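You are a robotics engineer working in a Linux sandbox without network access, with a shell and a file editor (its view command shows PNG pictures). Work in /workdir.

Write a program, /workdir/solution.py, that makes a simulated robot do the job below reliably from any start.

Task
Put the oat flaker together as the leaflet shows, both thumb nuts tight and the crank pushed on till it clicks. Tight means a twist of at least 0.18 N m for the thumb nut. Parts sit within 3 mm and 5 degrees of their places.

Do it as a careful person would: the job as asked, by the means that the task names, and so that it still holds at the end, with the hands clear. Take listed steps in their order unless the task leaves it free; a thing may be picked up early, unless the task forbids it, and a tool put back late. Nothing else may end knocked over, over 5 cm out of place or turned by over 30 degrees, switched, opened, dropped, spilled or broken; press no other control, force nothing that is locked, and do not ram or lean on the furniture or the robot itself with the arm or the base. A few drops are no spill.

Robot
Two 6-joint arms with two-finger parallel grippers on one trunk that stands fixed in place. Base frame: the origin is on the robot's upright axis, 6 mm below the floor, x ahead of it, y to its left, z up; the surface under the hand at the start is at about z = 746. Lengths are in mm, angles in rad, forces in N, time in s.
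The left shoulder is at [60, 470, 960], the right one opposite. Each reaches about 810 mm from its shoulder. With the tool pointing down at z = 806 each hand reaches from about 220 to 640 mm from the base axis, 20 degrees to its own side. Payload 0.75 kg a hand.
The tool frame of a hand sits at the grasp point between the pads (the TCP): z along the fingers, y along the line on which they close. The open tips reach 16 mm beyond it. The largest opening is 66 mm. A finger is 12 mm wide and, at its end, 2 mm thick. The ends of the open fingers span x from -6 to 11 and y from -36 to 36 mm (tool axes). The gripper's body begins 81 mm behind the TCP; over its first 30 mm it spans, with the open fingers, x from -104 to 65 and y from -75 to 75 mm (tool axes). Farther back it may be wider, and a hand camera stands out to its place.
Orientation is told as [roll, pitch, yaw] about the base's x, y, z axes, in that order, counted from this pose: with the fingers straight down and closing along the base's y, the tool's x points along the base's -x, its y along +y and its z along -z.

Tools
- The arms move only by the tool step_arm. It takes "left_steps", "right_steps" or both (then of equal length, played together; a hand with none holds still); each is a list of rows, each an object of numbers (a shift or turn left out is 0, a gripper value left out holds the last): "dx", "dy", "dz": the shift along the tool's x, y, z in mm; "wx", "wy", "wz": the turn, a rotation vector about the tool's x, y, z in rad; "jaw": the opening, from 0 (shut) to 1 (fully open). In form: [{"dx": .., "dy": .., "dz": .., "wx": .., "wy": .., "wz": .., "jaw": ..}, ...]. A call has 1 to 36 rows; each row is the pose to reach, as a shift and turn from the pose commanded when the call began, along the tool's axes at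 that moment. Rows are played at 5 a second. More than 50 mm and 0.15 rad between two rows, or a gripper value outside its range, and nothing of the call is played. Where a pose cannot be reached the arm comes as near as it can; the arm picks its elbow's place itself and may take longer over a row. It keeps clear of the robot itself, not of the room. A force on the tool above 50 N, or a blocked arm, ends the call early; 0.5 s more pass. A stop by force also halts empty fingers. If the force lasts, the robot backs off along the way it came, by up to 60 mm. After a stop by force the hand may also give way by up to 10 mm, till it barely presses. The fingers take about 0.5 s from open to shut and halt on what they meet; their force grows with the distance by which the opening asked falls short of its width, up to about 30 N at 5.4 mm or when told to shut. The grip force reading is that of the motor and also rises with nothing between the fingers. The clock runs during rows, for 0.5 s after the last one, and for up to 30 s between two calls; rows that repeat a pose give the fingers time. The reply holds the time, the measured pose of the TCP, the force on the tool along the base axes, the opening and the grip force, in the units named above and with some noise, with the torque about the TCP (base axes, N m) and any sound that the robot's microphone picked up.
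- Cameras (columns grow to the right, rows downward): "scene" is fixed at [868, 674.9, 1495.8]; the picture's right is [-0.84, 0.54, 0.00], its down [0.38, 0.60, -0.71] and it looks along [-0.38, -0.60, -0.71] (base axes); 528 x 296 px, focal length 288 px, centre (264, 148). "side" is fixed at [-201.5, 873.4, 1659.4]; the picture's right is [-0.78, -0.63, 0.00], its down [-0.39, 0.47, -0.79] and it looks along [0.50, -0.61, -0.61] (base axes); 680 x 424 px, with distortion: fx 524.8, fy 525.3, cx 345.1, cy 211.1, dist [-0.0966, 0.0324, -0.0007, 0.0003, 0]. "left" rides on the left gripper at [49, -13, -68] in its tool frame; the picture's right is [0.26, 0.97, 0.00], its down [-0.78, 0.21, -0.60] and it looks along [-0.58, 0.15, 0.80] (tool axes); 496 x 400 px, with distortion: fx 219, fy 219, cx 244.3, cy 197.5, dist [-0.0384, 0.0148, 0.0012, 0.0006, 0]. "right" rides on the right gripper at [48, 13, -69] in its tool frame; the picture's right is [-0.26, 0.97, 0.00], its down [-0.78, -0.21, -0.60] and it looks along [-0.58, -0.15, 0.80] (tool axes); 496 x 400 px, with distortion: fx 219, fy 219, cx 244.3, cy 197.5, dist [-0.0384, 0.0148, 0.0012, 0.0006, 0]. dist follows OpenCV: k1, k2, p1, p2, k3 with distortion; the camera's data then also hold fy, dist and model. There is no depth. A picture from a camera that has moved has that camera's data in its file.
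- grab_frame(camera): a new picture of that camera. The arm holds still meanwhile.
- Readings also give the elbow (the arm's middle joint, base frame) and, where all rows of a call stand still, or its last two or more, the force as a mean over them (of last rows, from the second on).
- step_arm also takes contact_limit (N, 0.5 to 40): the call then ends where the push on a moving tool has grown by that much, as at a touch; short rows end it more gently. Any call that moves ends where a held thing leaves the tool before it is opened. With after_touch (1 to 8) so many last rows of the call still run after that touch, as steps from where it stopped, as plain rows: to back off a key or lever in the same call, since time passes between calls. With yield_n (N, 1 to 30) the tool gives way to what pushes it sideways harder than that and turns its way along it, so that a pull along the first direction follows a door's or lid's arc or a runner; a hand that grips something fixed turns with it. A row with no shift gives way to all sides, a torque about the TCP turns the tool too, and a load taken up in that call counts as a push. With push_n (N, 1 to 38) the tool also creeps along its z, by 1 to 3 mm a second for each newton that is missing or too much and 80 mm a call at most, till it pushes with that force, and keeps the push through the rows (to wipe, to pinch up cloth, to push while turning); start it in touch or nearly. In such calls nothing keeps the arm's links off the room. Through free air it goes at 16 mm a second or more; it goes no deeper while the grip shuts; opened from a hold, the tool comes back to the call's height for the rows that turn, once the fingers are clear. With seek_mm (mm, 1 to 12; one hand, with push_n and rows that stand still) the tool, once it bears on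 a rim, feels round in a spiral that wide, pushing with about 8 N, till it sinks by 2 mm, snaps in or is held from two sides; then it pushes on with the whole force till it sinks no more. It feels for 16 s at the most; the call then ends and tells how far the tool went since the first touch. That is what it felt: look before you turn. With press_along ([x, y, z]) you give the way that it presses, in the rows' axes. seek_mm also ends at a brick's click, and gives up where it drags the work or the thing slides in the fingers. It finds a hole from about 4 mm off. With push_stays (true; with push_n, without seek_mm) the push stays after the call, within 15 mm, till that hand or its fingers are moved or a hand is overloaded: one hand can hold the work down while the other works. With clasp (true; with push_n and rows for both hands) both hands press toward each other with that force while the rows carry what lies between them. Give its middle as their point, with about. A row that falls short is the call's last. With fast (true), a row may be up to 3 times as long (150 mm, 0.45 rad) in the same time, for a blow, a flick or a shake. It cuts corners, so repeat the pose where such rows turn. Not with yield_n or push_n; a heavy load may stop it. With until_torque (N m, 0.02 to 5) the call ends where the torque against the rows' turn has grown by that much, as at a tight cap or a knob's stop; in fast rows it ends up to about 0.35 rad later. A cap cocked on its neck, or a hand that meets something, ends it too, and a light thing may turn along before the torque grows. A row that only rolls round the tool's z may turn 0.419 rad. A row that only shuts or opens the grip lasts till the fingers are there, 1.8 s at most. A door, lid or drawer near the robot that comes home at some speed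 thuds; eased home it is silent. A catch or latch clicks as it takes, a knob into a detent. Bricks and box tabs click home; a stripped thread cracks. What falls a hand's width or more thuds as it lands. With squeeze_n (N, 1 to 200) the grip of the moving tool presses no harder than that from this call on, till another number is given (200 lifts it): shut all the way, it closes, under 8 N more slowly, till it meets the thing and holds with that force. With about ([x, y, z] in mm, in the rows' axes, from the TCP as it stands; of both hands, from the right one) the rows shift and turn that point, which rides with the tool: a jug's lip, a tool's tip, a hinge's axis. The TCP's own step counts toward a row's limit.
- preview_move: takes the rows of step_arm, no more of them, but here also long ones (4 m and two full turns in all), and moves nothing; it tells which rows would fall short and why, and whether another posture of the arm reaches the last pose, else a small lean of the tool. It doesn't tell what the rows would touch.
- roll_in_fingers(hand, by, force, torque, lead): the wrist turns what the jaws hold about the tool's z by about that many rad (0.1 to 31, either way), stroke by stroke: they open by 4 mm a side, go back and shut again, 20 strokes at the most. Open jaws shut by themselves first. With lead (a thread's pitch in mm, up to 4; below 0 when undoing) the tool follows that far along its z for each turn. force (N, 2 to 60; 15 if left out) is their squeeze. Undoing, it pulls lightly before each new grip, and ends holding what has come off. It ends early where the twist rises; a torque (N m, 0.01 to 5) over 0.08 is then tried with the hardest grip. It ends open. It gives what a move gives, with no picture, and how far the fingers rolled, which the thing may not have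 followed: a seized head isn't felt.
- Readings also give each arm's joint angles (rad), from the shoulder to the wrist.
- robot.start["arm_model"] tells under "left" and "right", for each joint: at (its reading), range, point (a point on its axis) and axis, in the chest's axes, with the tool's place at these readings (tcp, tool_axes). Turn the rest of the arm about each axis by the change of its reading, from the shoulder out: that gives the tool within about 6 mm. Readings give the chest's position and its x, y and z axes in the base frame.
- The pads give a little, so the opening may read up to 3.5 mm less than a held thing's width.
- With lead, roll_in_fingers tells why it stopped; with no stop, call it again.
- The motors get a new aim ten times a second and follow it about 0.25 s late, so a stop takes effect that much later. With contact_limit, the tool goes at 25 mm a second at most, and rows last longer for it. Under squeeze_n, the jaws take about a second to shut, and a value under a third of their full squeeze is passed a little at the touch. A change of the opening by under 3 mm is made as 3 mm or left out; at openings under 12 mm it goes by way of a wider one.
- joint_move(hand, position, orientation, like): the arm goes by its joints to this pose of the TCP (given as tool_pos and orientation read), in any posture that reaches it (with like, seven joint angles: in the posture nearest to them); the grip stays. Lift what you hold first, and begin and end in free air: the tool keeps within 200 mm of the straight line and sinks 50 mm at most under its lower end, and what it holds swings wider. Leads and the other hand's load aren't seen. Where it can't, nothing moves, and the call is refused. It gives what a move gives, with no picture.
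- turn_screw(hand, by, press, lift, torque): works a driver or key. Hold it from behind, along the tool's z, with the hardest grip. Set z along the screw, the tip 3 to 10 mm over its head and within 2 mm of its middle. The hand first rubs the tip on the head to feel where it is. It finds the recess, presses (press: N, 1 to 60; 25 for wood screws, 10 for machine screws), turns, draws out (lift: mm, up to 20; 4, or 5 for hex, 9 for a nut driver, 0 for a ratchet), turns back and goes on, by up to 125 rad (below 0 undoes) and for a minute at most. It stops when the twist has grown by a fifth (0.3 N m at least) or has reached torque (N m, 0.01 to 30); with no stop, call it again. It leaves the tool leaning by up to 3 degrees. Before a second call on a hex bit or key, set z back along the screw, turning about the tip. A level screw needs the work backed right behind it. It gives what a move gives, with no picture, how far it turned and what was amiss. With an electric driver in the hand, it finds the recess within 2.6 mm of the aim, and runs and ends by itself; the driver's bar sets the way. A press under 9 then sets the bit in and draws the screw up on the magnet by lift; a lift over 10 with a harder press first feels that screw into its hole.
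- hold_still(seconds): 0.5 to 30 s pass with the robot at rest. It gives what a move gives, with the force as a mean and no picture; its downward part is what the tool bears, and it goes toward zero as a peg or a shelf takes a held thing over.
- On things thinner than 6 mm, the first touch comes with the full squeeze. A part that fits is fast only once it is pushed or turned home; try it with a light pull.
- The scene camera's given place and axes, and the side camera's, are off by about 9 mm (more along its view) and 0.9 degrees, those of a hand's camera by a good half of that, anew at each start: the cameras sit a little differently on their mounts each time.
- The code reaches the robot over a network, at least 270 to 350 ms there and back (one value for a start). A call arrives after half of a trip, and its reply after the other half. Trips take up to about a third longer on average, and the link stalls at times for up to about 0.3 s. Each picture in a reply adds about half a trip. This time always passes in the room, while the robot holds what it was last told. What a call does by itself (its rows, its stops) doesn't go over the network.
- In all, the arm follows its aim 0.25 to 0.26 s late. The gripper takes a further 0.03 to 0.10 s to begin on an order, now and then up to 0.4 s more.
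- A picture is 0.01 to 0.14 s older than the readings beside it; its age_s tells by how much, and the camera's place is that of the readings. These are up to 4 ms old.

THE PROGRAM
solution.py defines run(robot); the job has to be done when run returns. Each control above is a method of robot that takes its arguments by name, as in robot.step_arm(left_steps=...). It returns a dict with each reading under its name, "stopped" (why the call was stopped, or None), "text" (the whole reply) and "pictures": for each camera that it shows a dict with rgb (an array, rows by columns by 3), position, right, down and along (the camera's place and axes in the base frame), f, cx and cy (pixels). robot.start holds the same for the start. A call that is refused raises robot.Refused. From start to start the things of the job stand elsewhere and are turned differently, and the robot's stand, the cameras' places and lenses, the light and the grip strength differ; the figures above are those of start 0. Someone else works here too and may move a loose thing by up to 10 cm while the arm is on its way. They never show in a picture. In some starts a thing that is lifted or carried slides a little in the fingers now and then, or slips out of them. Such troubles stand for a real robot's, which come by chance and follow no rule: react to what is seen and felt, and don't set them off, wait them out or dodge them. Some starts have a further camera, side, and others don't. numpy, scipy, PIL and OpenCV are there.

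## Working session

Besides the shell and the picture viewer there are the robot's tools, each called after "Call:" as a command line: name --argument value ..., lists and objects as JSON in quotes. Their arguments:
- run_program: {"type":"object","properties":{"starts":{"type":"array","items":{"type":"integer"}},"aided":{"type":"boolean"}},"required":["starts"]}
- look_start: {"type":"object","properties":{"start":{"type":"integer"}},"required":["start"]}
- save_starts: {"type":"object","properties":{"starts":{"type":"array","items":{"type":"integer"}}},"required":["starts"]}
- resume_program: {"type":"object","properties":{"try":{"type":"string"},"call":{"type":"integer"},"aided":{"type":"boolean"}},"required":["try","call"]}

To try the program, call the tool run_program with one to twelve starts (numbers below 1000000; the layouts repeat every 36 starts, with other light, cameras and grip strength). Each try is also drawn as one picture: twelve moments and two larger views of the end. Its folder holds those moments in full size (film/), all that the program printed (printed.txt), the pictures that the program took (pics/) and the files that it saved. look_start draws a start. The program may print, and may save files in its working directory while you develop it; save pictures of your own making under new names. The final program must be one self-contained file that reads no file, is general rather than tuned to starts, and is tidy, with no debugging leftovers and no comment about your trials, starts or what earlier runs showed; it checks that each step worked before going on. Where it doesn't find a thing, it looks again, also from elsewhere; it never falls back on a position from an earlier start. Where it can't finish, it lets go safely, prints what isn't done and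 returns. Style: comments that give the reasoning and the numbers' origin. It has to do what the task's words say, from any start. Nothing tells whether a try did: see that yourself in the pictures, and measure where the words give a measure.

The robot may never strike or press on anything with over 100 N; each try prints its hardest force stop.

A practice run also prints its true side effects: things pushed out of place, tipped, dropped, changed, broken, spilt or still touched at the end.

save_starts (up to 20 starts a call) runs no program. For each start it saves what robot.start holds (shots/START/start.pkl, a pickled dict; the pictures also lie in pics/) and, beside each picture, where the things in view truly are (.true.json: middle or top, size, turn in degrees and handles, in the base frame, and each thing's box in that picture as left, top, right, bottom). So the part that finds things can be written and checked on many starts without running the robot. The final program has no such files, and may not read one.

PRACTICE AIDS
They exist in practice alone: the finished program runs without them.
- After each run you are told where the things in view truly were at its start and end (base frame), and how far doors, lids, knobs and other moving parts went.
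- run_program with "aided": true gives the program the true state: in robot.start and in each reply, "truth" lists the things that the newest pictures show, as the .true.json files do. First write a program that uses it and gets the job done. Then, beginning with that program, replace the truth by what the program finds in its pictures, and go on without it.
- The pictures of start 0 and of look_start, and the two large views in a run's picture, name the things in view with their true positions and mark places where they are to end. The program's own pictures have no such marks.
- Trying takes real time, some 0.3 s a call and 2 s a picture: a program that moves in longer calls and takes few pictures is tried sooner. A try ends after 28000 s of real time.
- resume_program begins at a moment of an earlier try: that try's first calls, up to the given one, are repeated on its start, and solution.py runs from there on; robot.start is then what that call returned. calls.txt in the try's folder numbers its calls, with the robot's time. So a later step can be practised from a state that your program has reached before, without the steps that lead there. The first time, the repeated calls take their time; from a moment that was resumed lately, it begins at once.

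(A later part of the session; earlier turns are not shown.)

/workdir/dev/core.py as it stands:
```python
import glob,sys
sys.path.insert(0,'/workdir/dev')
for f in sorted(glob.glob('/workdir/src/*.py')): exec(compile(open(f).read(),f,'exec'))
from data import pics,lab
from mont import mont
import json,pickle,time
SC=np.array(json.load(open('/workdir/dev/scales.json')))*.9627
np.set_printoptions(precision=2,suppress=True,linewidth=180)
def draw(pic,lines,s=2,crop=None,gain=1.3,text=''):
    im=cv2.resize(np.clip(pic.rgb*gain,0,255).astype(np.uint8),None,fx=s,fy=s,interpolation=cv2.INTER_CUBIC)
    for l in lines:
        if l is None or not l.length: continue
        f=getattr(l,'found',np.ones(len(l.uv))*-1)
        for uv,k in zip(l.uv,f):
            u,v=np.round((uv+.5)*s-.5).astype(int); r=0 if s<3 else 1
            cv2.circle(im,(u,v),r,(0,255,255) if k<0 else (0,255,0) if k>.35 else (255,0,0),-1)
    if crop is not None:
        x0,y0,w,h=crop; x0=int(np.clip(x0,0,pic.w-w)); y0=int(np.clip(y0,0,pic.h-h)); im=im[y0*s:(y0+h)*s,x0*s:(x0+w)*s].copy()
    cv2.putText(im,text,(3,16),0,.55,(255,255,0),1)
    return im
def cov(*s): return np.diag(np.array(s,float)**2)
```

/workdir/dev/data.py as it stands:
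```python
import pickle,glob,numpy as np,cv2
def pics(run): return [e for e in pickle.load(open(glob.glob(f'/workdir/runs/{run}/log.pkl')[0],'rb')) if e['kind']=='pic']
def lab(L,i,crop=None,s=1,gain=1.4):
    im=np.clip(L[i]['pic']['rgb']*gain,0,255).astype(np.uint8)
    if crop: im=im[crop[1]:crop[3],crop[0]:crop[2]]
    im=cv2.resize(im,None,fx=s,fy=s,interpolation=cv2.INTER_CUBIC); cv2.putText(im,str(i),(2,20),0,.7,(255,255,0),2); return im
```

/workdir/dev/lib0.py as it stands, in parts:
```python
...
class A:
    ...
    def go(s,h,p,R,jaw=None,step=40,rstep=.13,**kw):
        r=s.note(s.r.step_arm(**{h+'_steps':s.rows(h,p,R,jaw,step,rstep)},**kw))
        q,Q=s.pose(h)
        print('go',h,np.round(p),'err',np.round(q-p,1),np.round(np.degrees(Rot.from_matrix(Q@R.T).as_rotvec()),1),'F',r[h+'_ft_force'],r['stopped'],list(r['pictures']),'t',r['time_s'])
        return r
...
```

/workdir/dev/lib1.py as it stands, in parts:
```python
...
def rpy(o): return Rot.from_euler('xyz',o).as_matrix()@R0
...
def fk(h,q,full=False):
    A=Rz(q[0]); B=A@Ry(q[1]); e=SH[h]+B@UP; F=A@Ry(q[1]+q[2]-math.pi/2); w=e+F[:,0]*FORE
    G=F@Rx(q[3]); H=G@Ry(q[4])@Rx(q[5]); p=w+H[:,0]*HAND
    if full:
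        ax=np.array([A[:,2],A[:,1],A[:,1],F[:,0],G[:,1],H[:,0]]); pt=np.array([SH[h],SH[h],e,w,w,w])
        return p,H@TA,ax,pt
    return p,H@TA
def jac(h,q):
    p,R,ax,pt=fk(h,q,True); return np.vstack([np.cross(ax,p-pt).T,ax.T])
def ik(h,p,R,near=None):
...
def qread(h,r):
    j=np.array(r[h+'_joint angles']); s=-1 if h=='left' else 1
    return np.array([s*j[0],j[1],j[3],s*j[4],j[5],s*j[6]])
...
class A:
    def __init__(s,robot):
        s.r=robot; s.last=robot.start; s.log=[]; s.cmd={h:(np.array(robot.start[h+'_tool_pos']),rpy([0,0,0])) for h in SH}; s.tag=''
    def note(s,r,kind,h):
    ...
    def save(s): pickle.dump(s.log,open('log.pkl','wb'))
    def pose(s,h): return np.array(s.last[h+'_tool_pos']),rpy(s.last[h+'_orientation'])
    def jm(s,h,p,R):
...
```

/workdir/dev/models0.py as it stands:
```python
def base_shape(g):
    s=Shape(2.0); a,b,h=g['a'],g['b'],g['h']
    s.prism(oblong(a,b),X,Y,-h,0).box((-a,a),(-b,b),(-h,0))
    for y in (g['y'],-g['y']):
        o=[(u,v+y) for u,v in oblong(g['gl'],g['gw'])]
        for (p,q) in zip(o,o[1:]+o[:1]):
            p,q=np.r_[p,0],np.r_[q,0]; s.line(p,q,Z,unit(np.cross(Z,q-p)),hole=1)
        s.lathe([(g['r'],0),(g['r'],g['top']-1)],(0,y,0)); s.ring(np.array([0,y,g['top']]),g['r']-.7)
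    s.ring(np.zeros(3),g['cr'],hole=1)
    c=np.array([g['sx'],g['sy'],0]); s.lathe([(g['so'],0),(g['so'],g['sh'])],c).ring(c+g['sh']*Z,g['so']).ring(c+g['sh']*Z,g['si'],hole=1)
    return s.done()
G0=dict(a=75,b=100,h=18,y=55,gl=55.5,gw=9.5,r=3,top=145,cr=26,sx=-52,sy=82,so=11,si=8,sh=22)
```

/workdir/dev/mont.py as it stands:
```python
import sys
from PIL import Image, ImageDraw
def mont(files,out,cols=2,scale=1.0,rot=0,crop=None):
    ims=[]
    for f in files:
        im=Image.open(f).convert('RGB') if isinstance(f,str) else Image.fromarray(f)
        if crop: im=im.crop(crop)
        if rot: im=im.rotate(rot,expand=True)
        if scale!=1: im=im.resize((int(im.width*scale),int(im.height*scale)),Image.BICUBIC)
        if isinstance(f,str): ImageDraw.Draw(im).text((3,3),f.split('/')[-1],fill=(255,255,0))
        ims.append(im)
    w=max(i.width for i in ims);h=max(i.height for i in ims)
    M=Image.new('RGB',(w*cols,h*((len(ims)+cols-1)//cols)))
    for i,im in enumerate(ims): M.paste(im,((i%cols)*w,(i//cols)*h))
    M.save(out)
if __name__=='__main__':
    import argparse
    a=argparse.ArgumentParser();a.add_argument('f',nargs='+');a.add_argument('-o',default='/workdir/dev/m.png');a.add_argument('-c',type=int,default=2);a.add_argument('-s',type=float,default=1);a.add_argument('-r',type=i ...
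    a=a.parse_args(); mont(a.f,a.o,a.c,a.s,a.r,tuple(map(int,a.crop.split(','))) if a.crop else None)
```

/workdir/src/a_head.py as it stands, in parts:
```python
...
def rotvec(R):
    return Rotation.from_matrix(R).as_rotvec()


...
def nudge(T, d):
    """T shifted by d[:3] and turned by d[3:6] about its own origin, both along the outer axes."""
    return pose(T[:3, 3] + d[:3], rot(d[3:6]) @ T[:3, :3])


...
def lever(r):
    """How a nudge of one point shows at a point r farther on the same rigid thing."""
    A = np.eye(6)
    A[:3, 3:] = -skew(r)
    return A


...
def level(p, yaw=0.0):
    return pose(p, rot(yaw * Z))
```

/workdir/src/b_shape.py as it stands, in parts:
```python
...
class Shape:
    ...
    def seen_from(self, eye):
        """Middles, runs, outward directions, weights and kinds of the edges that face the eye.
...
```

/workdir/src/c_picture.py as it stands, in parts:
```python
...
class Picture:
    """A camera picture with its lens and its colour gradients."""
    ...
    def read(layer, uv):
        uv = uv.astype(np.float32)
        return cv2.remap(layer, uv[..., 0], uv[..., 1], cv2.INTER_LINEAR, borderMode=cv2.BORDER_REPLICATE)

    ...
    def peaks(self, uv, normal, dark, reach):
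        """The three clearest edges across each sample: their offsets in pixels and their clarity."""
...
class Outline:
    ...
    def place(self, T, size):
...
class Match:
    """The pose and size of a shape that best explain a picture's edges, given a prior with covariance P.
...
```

View /workdir/dev/m.png

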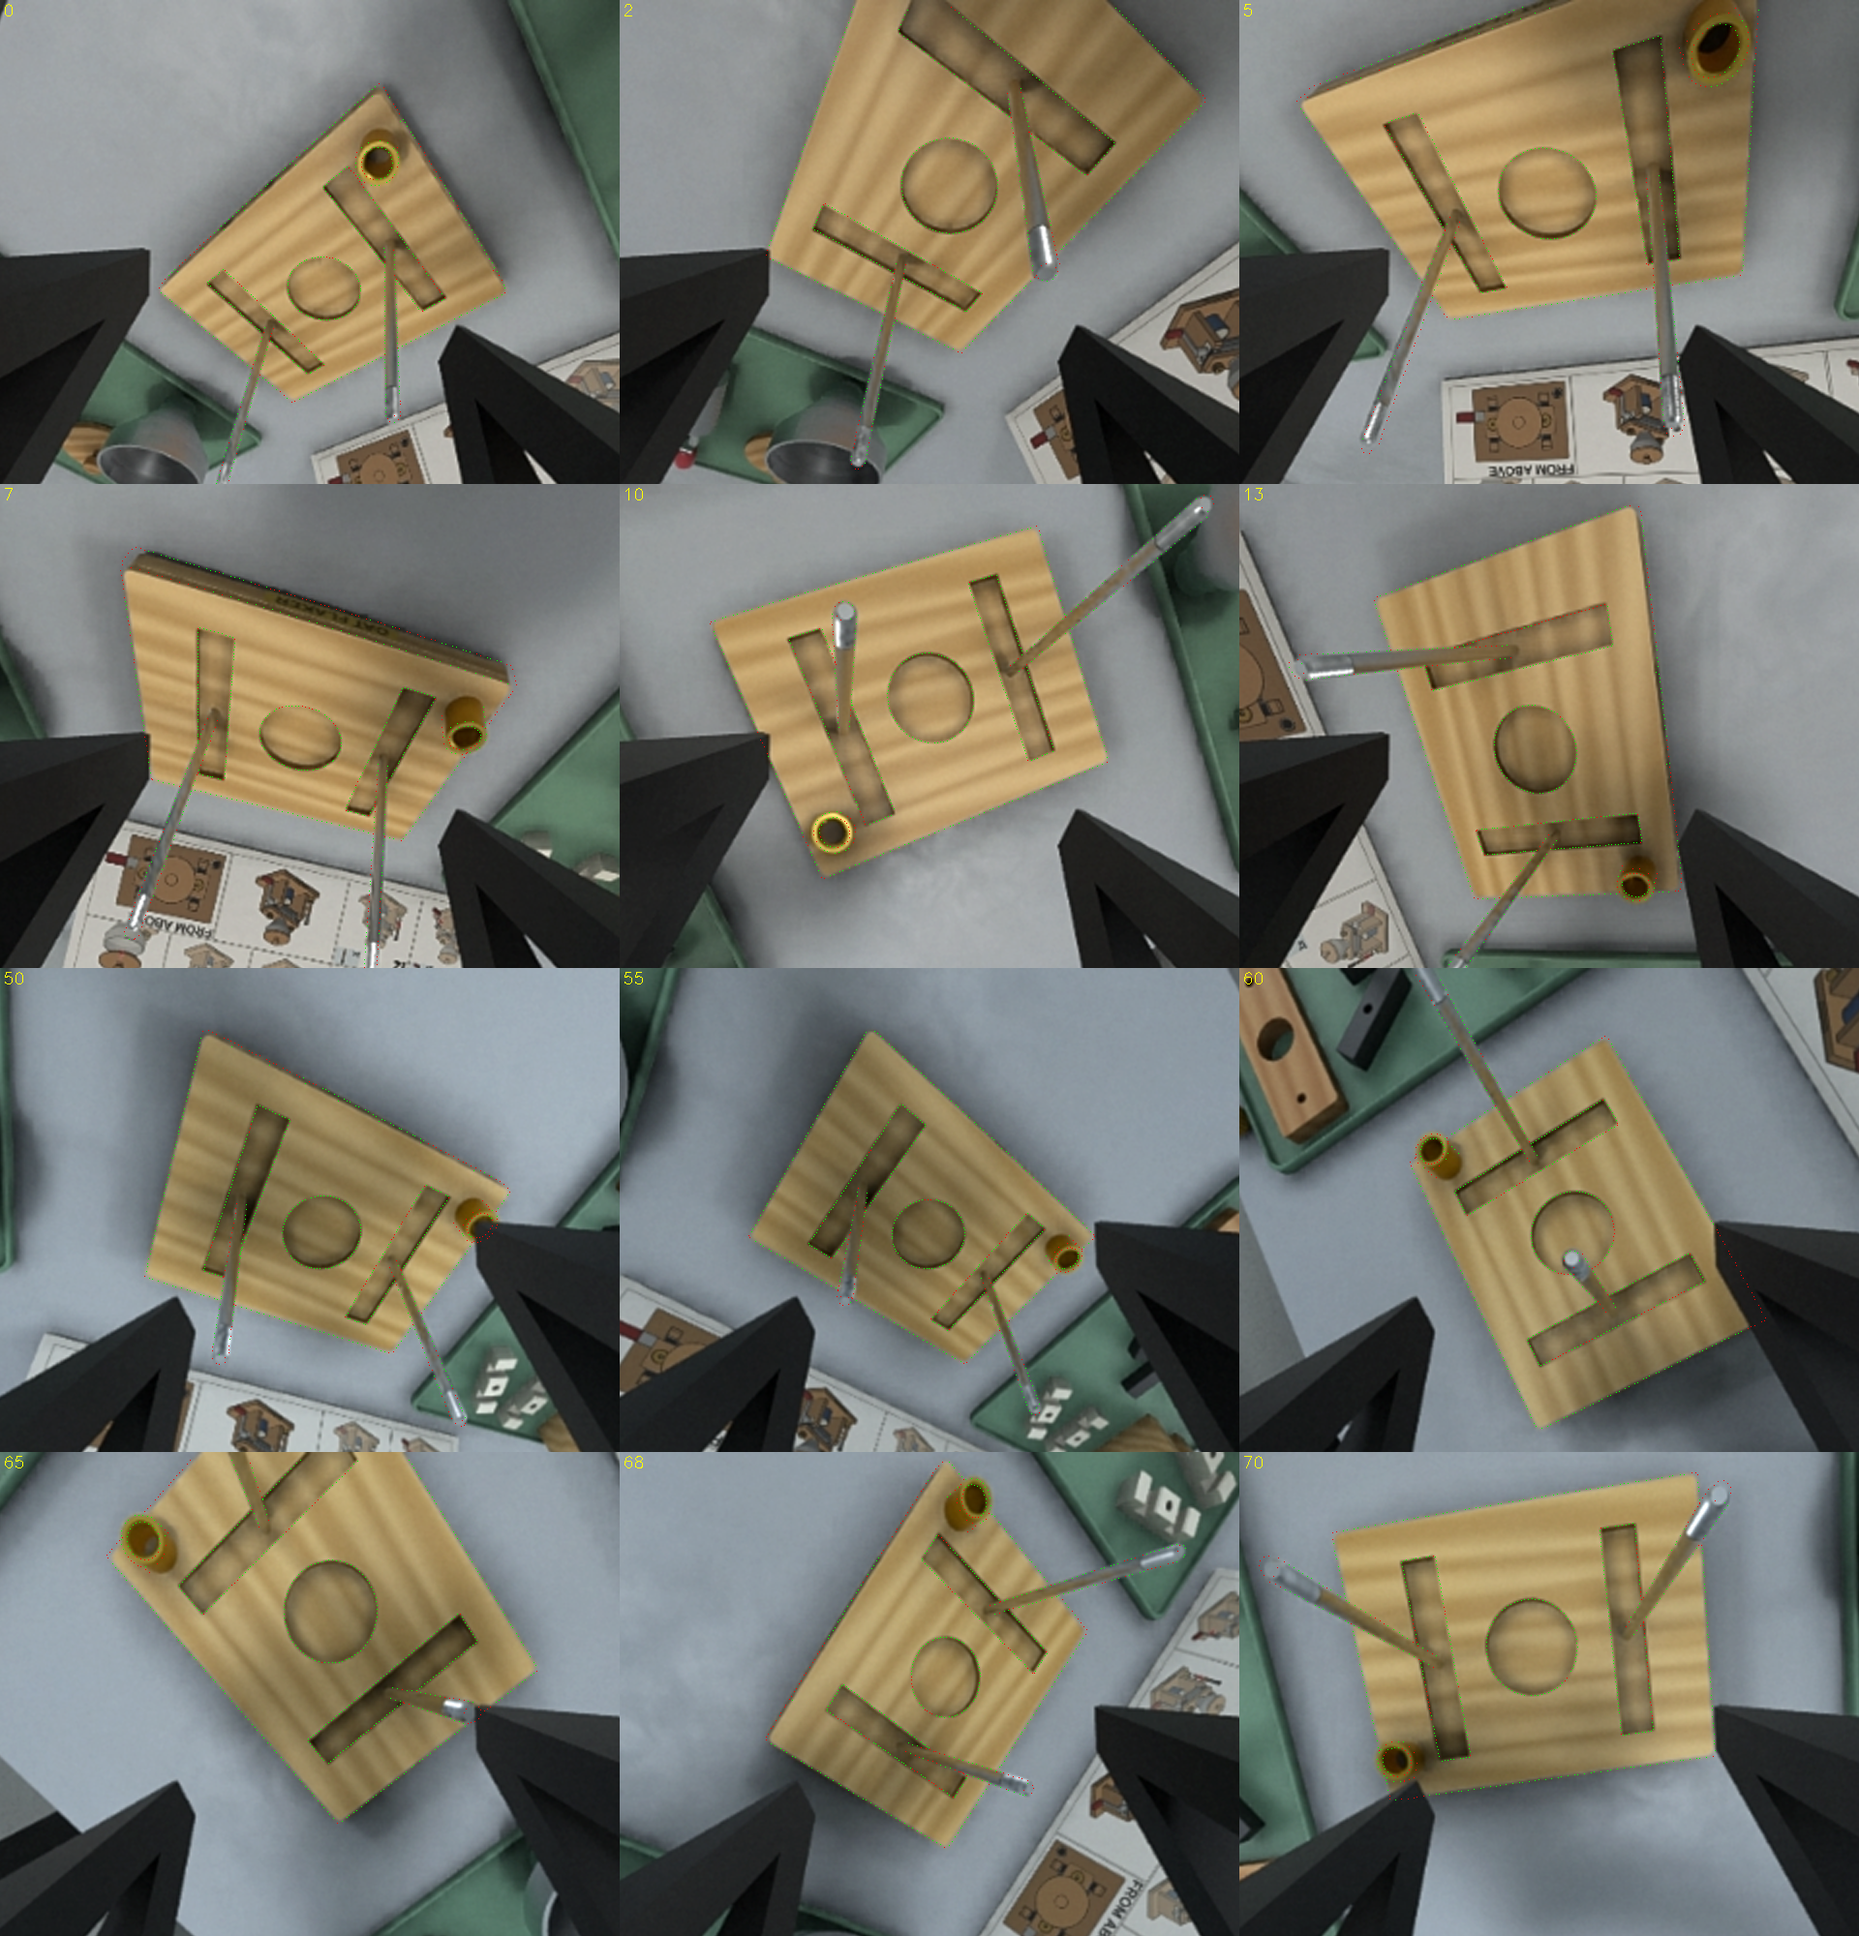

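```bash
cd /workdir
cat > dev/bundle.py <<'E'
from core import *
from scipy.spatial import cKDTree
def bundle(build,g,views,free,P,iters=5,lens=False,verbose=True,reach0=4):
    """views: dicts pic,T,size,covers,cam ; per-view pose free with prior P"""
    g=dict(g); cams=sorted({v['cam'] for v in views}); n=len(free)+(4*len(cams) if lens else 0); tot=np.zeros((len(cams),4))
    for it in range(iters):
        sh=build(g); pert=[build({**g,k:g[k]+1e-3}) for k in free]; H=np.eye(n)*1e-1; b=np.zeros(n); shares=[]; rms=[]
        for v in views:
            p=v['pic']; m=Match(p,sh,v['T'],v['size'],v.get('P',P),v.get('covers',()))
            if m.share<.2: continue
            v['T']=m.T; v['m']=m; l=m.line; shares.append(m.share)
            sig=max(.7,2.0-it*.5); l.place(m.T,v['size']); off,cl=p.peaks(l.uv,l.normal,l.dark,reach0)
            like=cl*np.exp(-.5*(off/sig)**2); w=like/(like.sum(1,keepdims=True)+.15)*l.weight[:,None]/1.6**2; W=w.sum(1); r=(w*off).sum(1)/(W+1e-9)
            rms.append(np.sqrt((W*r*r).sum()/W.sum()))
            eye=inv(m.T)[:3,3]/v['size']; p0=sh.seen_from(eye)[0]; idx=cKDTree(p0).query(l.local)[1]; G=np.zeros((len(r),n))
            for j,s2 in enumerate(pert):
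                p1=s2.seen_from(eye)[0]
                if len(p1)!=len(p0): continue
                d=(p1-p0)[idx]/1e-3; d[np.linalg.norm(d,axis=1)>5]=0
                G[:,j]=(l.J[:,:3]*(d@m.T[:3,:3].T*v['size'])).sum(1)
            if lens:
                j=len(free)+4*cams.index(v['cam']); d=(l.uv-p.c)/p.f; G[:,j]=(l.normal*d).sum(1); G[:,j+1:j+3]=l.normal; G[:,j+3]=(l.normal*d).sum(1)*(d*d).sum(1)*2.19
            J=l.J[:,:6]; A=J.T*W@J+np.linalg.inv(v.get('P',P)[:6,:6]); C=G.T*W@J; S=C@np.linalg.inv(A)
            H+=G.T*W@G-S@C.T; b+=G.T@(W*r)-S@(J.T@(W*r))
        x=np.linalg.solve(H,b); sd=np.sqrt(np.diag(np.linalg.inv(H)))
        for j,k in enumerate(free): g[k]+=x[j]
        if lens:
            tot+=x[len(free):].reshape(-1,4)
            for v in views:
                j=len(free)+4*cams.index(v['cam']); v['pic'].f=v['pic'].f+x[j]; v['pic'].c=v['pic'].c+x[j+1:j+3]; v['pic'].dist=v['pic'].dist+[x[j+3]*.01,0,0,0,0]
    if verbose:
        print('share %.3f rms %.3f n %d'%(np.mean(shares),np.mean(rms),len(shares)),' '.join('%s=%.2f(%.2f)'%(k,g[k],sd[j]) for j,k in enumerate(free)))
        if lens: print(cams,'df dcx dcy dk1%\n',tot,sd[len(free):len(free)+4])
    return g
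E
cat > dev/t2.py <<'E'
from bundle import *
exec(open('/workdir/dev/models0.py').read())
views=[]; sh=base_shape(G0)
for run,B,s in (('007_start18',level([493,-18,766],-2*DEG),18),('007_start8',level([527,25,761],10*DEG),8)):
    for i,e in enumerate(pics(run)):
        if e['tag']!='base': continue
        p=Picture(e['pic']); T=inv(p.told)@B
        A=lever(T[:3,3]); P=np.zeros((7,7)); P[:6,:6]=A@cov(8,8,8,.04,.04,.04)@A.T+cov(5,5,3,.01,.01,.02); P[6,6]=1e-8
        m=Match(p,sh,T,SC[s],P)
        if m.share<.45: print(run,i,m.share); continue
        views.append(dict(pic=p,T=m.T,size=SC[s],cam=(s,e['h']),e=e,start=s))
P=cov(1,1,1,.005,.005,.005,1e-5)*9
free=[k for k in G0 if k!='y']
g=bundle(base_shape,G0,views,free,P)
pickle.dump([dict(T=v['T'],info=v['m'].info,told=v['pic'].told,e=v['e']['r'],h=v['e']['h'],start=v['start']) for v in views],open('/tmp/views.pkl','wb'))
g=bundle(base_shape,g,views,free,P,lens=True)
E
cd dev; time python3 t2.py
```

```text
share 0.756 rms 0.289 n 88 a=73.52(0.02) b=97.98(0.02) h=17.25(0.07) gl=54.74(0.03) gw=9.59(0.01) r=2.76(0.01) top=140.34(0.08) cr=25.90(0.02) sx=-51.00(0.03) sy=82.52(0.03) so=10.29(0.03) si=7.27(0.02) sh=21.17(0.07)
share 0.756 rms 0.288 n 88 a=73.54(0.02) b=98.03(0.03) h=17.32(0.08) gl=54.75(0.03) gw=9.60(0.01) r=2.76(0.01) top=140.13(0.09) cr=25.90(0.02) sx=-51.00(0.04) sy=82.52(0.03) so=10.29(0.03) si=7.27(0.02) sh=21.16(0.07)
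[(8, 'left'), (8, 'right'), (18, 'left'), (18, 'right')] df dcx dcy dk1%
 [[-0.92 -0.18  0.16 -0.35]
 [-0.69 -0.26  0.7  -0.52]
 [-0.8   0.04  0.37 -0.26]
 [-0.54 -0.57  0.19 -0.44]] [0.28 0.19 0.34 0.15]
real	0m43.569s
user	1m22.768s
sys	0m1.977s
```

```bash
cd /workdir/dev; export OMP_NUM_THREADS=1 OPENBLAS_NUM_THREADS=1; sed -i 's/^G0=.*/G0=dict(a=75,b=100,h=17.6,y=56,gl=55.7,gw=9.76,r=2.8,top=142.9,cr=26.4,sx=-52,sy=84,so=10.5,si=7.4,sh=21.6)/' models0.py; sed -i '$d' t2.py; sed -i 's/g=bundle(base_shape,G0,views,free,P)/g=bundle(base_shape,G0,views,free,P,iters=3)/' t2.py; sed -i '1a import os; os.environ["OMP_NUM_THREADS"]=os.environ["OPENBLAS_NUM_THREADS"]="1"' core.py; python3 t2.py
cat > t3.py <<'E'
from core import *
import lib1
from scipy.optimize import least_squares
V=pickle.load(open('/tmp/views.pkl','rb'))
MOUNT={}
for h in HANDS:
    for s in (18,8):
        Ms=[inv(pose(v['e'][h+'_tool_pos'],lib1.rpy(v['e'][h+'_orientation'])))@v['told'] for v in V if v['h']==h and v['start']==s]
        d=np.array([gap(M,Ms[0]) for M in Ms]); M=nudge(Ms[0],d.mean(0)); print(h,s,M[:3,3],np.round(rotvec(M[:3,:3])*1000,1),'sd',d.std(0)*[1,1,1,1e3,1e3,1e3]); MOUNT[h,s]=M
def torque(h,q):
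    p,R,ax,pt=lib1.fk(h,q,True); S,e,w=pt[0],pt[2],pt[3]
    ms=[(.8,(S+e)/2,1),(.85,(e+w)/2,2),(.75,w+R[:,2]*90,4)]
    t=np.zeros(6)
    for m,c,j in ms:
        for i in range(j+1): t[i]+=np.cross((c-pt[i])/1000,-9.81*m*Z)@ax[i]
    return t
for v in V:
    h=v['h']; T=v['told']@inv(MOUNT[h,v['start']]); v['q']=lib1.ik(h,T[:3,3],T[:3,:3],lib1.qread(h,v['e'])); v['tau']=torque(h,v['q'])
    v['mt']=lib1.jac(h,v['q']).T@np.r_[np.array(v['e'][h+'_ft_force'])/1000,v['e'][h+'_moment']]
pickle.dump((V,MOUNT),open('/tmp/views2.pkl','wb'))
for s in (18,8):
  for name,feat in (('off',lambda v:np.zeros((0,6))),('flex',lambda v:np.diag(v['tau'])[[1,2,3,4]]*.01),('flex+sign',lambda v:np.r_[np.diag(v['tau'])[[1,2,3,4]]*.01,np.diag(np.tanh(v['tau']/.1))[[3]]*.01]),('flex+gain',lambda v:np.r_[np.diag(v['tau'])[[1,2,3,4]]*.01,np.diag(v['q']-[0,0,1.5,0,1,0])*.01]),('flex+mt',lambda v:np.r_[np.diag(v['tau'])[[1,2,3,4]]*.01,np.diag(v['mt'])*.003])):
    W=[v for v in V if v['start']==s]; nf=len(feat(W[0])); n=12+nf
    def errs(x):
        B=level(x[:3],x[3]); out=[]
        for v in W:
            h=v['h']; y=x[4+n*HANDS.index(h):][:n]
            T=pose(*lib1.fk(h,v['q']+y[:6]*.03+y[12:]@feat(v))); C=T@nudge(MOUNT[h,s],y[6:12]*[3,3,3,.006,.006,.006])
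            Cm=B@inv(v['T']); out.append(gap(Cm@inv(C)@T,T))
        return np.array(out)
    x0=np.r_[500,0,765,0,np.zeros(2*n)]
    r=least_squares(lambda x:np.r_[(errs(x)/[1,1,1,.005,.005,.005]).ravel(),x[4:]],x0,loss='soft_l1')
    e=errs(r.x); print(s,name,'rms',e.std(0)*[1,1,1,1e3,1e3,1e3],'B',r.x[:4])
    if name in('flex','flex+gain'):
        for k in (0,1): y=r.x[4+n*k:][:n]; print('     off mrad',y[:6]*30,'mount',y[6:12]*[3,3,3,6,6,6],'feat',y[12:]*10)
E
python3 t3.py
```

```text
share 0.744 rms 0.350 n 88 a=74.81(0.02) b=99.71(0.02) h=17.78(0.07) gl=55.73(0.03) gw=9.77(0.01) r=2.75(0.01) top=142.91(0.08) cr=26.36(0.02) sx=-52.02(0.03) sy=84.06(0.03) so=9.93(0.03) si=7.43(0.02) sh=21.73(0.07)
left 18 [ 48.76 -11.85 -69.35] [-544.2 -417.9 1262.6] sd [0.15 0.21 0.24 1.56 1.18 0.85]
left 8 [ 48.92 -11.83 -69.35] [-542.9 -418.  1264.2] sd [0.25 0.2  0.34 1.73 2.35 0.98]
right 18 [ 47.19  13.41 -69.8 ] [-448.2 -581.8 1757.4] sd [0.2  0.16 0.3  0.73 1.2  1.02]
right 8 [ 47.16  13.48 -69.77] [-448.8 -581.6 1759.7] sd [0.23 0.2  0.32 1.9  1.94 0.65]
18 off rms [0.33 0.53 0.94 2.46 2.85 2.02] B [491.86 -16.59 773.7   -0.  ]
18 flex rms [0.37 0.55 0.84 2.49 2.81 1.87] B [491.01 -16.41 774.57  -0.  ]
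     off mrad [ 19.75 -15.4   -4.89 -65.51   6.38  15.52] mount [-4.2   3.17  1.89 -5.02 -1.96  0.25] feat [0.52 2.52 0.91 0.89]
     off mrad [-28.65 -12.31  -1.49  65.05  25.81 -49.19] mount [-0.46 -3.63  0.14 -3.51 -9.21 -0.61] feat [ 0.75  1.09 -4.39  0.48]
18 flex+sign rms [0.37 0.54 0.83 2.5  2.8  1.87] B [491.05 -16.32 774.58  -0.  ]
18 flex+gain rms [0.34 0.48 0.82 2.44 2.59 1.45] B [489.82 -15.66 774.92  -0.  ]
     off mrad [ 18.4    0.67   4.68 -65.26   1.91  14.64] mount [-4.14  3.07  0.9  -4.91 -1.89  0.23] feat [ -2.15   1.3   -1.33   0.06  -0.86  -0.31 -13.98  -1.4   -8.3    0.37]
     off mrad [-26.14  -8.61  -0.86  64.42  24.84 -46.42] mount [-0.46 -3.61 -0.16 -3.8  -9.13 -0.59] feat [ 0.19  1.17 -2.2   0.86  0.19 -1.85 -4.55  1.52 -2.75  0.29]
18 flex+mt rms [0.36 0.48 0.78 2.47 2.76 1.8 ] B [490.83 -16.25 774.73  -0.  ]
8 off rms [0.32 0.27 0.44 1.52 1.38 1.34] B [534.83  27.21 767.26   0.18]
8 flex rms [0.32 0.27 0.43 1.35 1.33 1.29] B [535.15  27.34 766.92   0.18]
     off mrad [-15.24   9.14 -13.79  43.76  -9.18  17.33] mount [  0.34   1.24  -2.53  -2.31 -14.34   0.37] feat [-0.13  0.21  3.33  2.92]
     off mrad [  7.97  13.41  -0.51 -28.32 -17.65   0.18] mount [-2.02  0.61  8.9  -6.34 -2.31 -0.2 ] feat [-0.38 -2.45 -3.02  1.23]
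8 flex+sign rms [0.32 0.27 0.43 1.33 1.36 1.3 ] B [535.15  27.39 766.92   0.18]
8 flex+gain rms [0.3  0.27 0.38 1.24 1.28 1.21] B [536.18  27.3  766.23   0.18]
     off mrad [-13.58  -0.06 -19.14  43.27  -7.92  18.82] mount [  0.31   1.27  -1.89  -2.2  -14.11   0.4 ] feat [ 1.63  1.15  1.76  0.46  0.52 -3.66  4.65 -1.04 -0.24  0.07]
     off mrad [ 11.3   13.37  -3.13 -27.98 -18.87  -1.18] mount [-1.91  0.59  7.63 -6.4  -2.21 -0.24] feat [ 0.56 -2.75 -1.1  -0.64 -5.72 -2.45  1.53  1.69 -1.77 -0.01]
8 flex+mt rms [0.32 0.26 0.41 1.38 1.3  1.27] B [535.27  27.35 766.84   0.18]
```

```bash
cd /workdir; ls; wc -l src/*.py dev/*.py; ls runs
```

```text
dev
pics
runs
shots
solution.py
src
start0
   86 src/a_head.py
  127 src/b_shape.py
  227 src/c_picture.py
   33 dev/bases.py
   34 dev/bundle.py
   22 dev/core.py
    6 dev/data.py
   21 dev/ex1.py
   11 dev/ex2.py
   20 dev/ex3.py
   36 dev/ex4.py
   25 dev/geo.py
   37 dev/lib0.py
   86 dev/lib1.py
   12 dev/models0.py
   19 dev/mont.py
   13 dev/t1.py
   15 dev/t2.py
   35 dev/t3.py
   11 dev/truth.py
  876 total
002_start1
004_start0
005_start0
006_start0
006_start1
007_start18
007_start8
```

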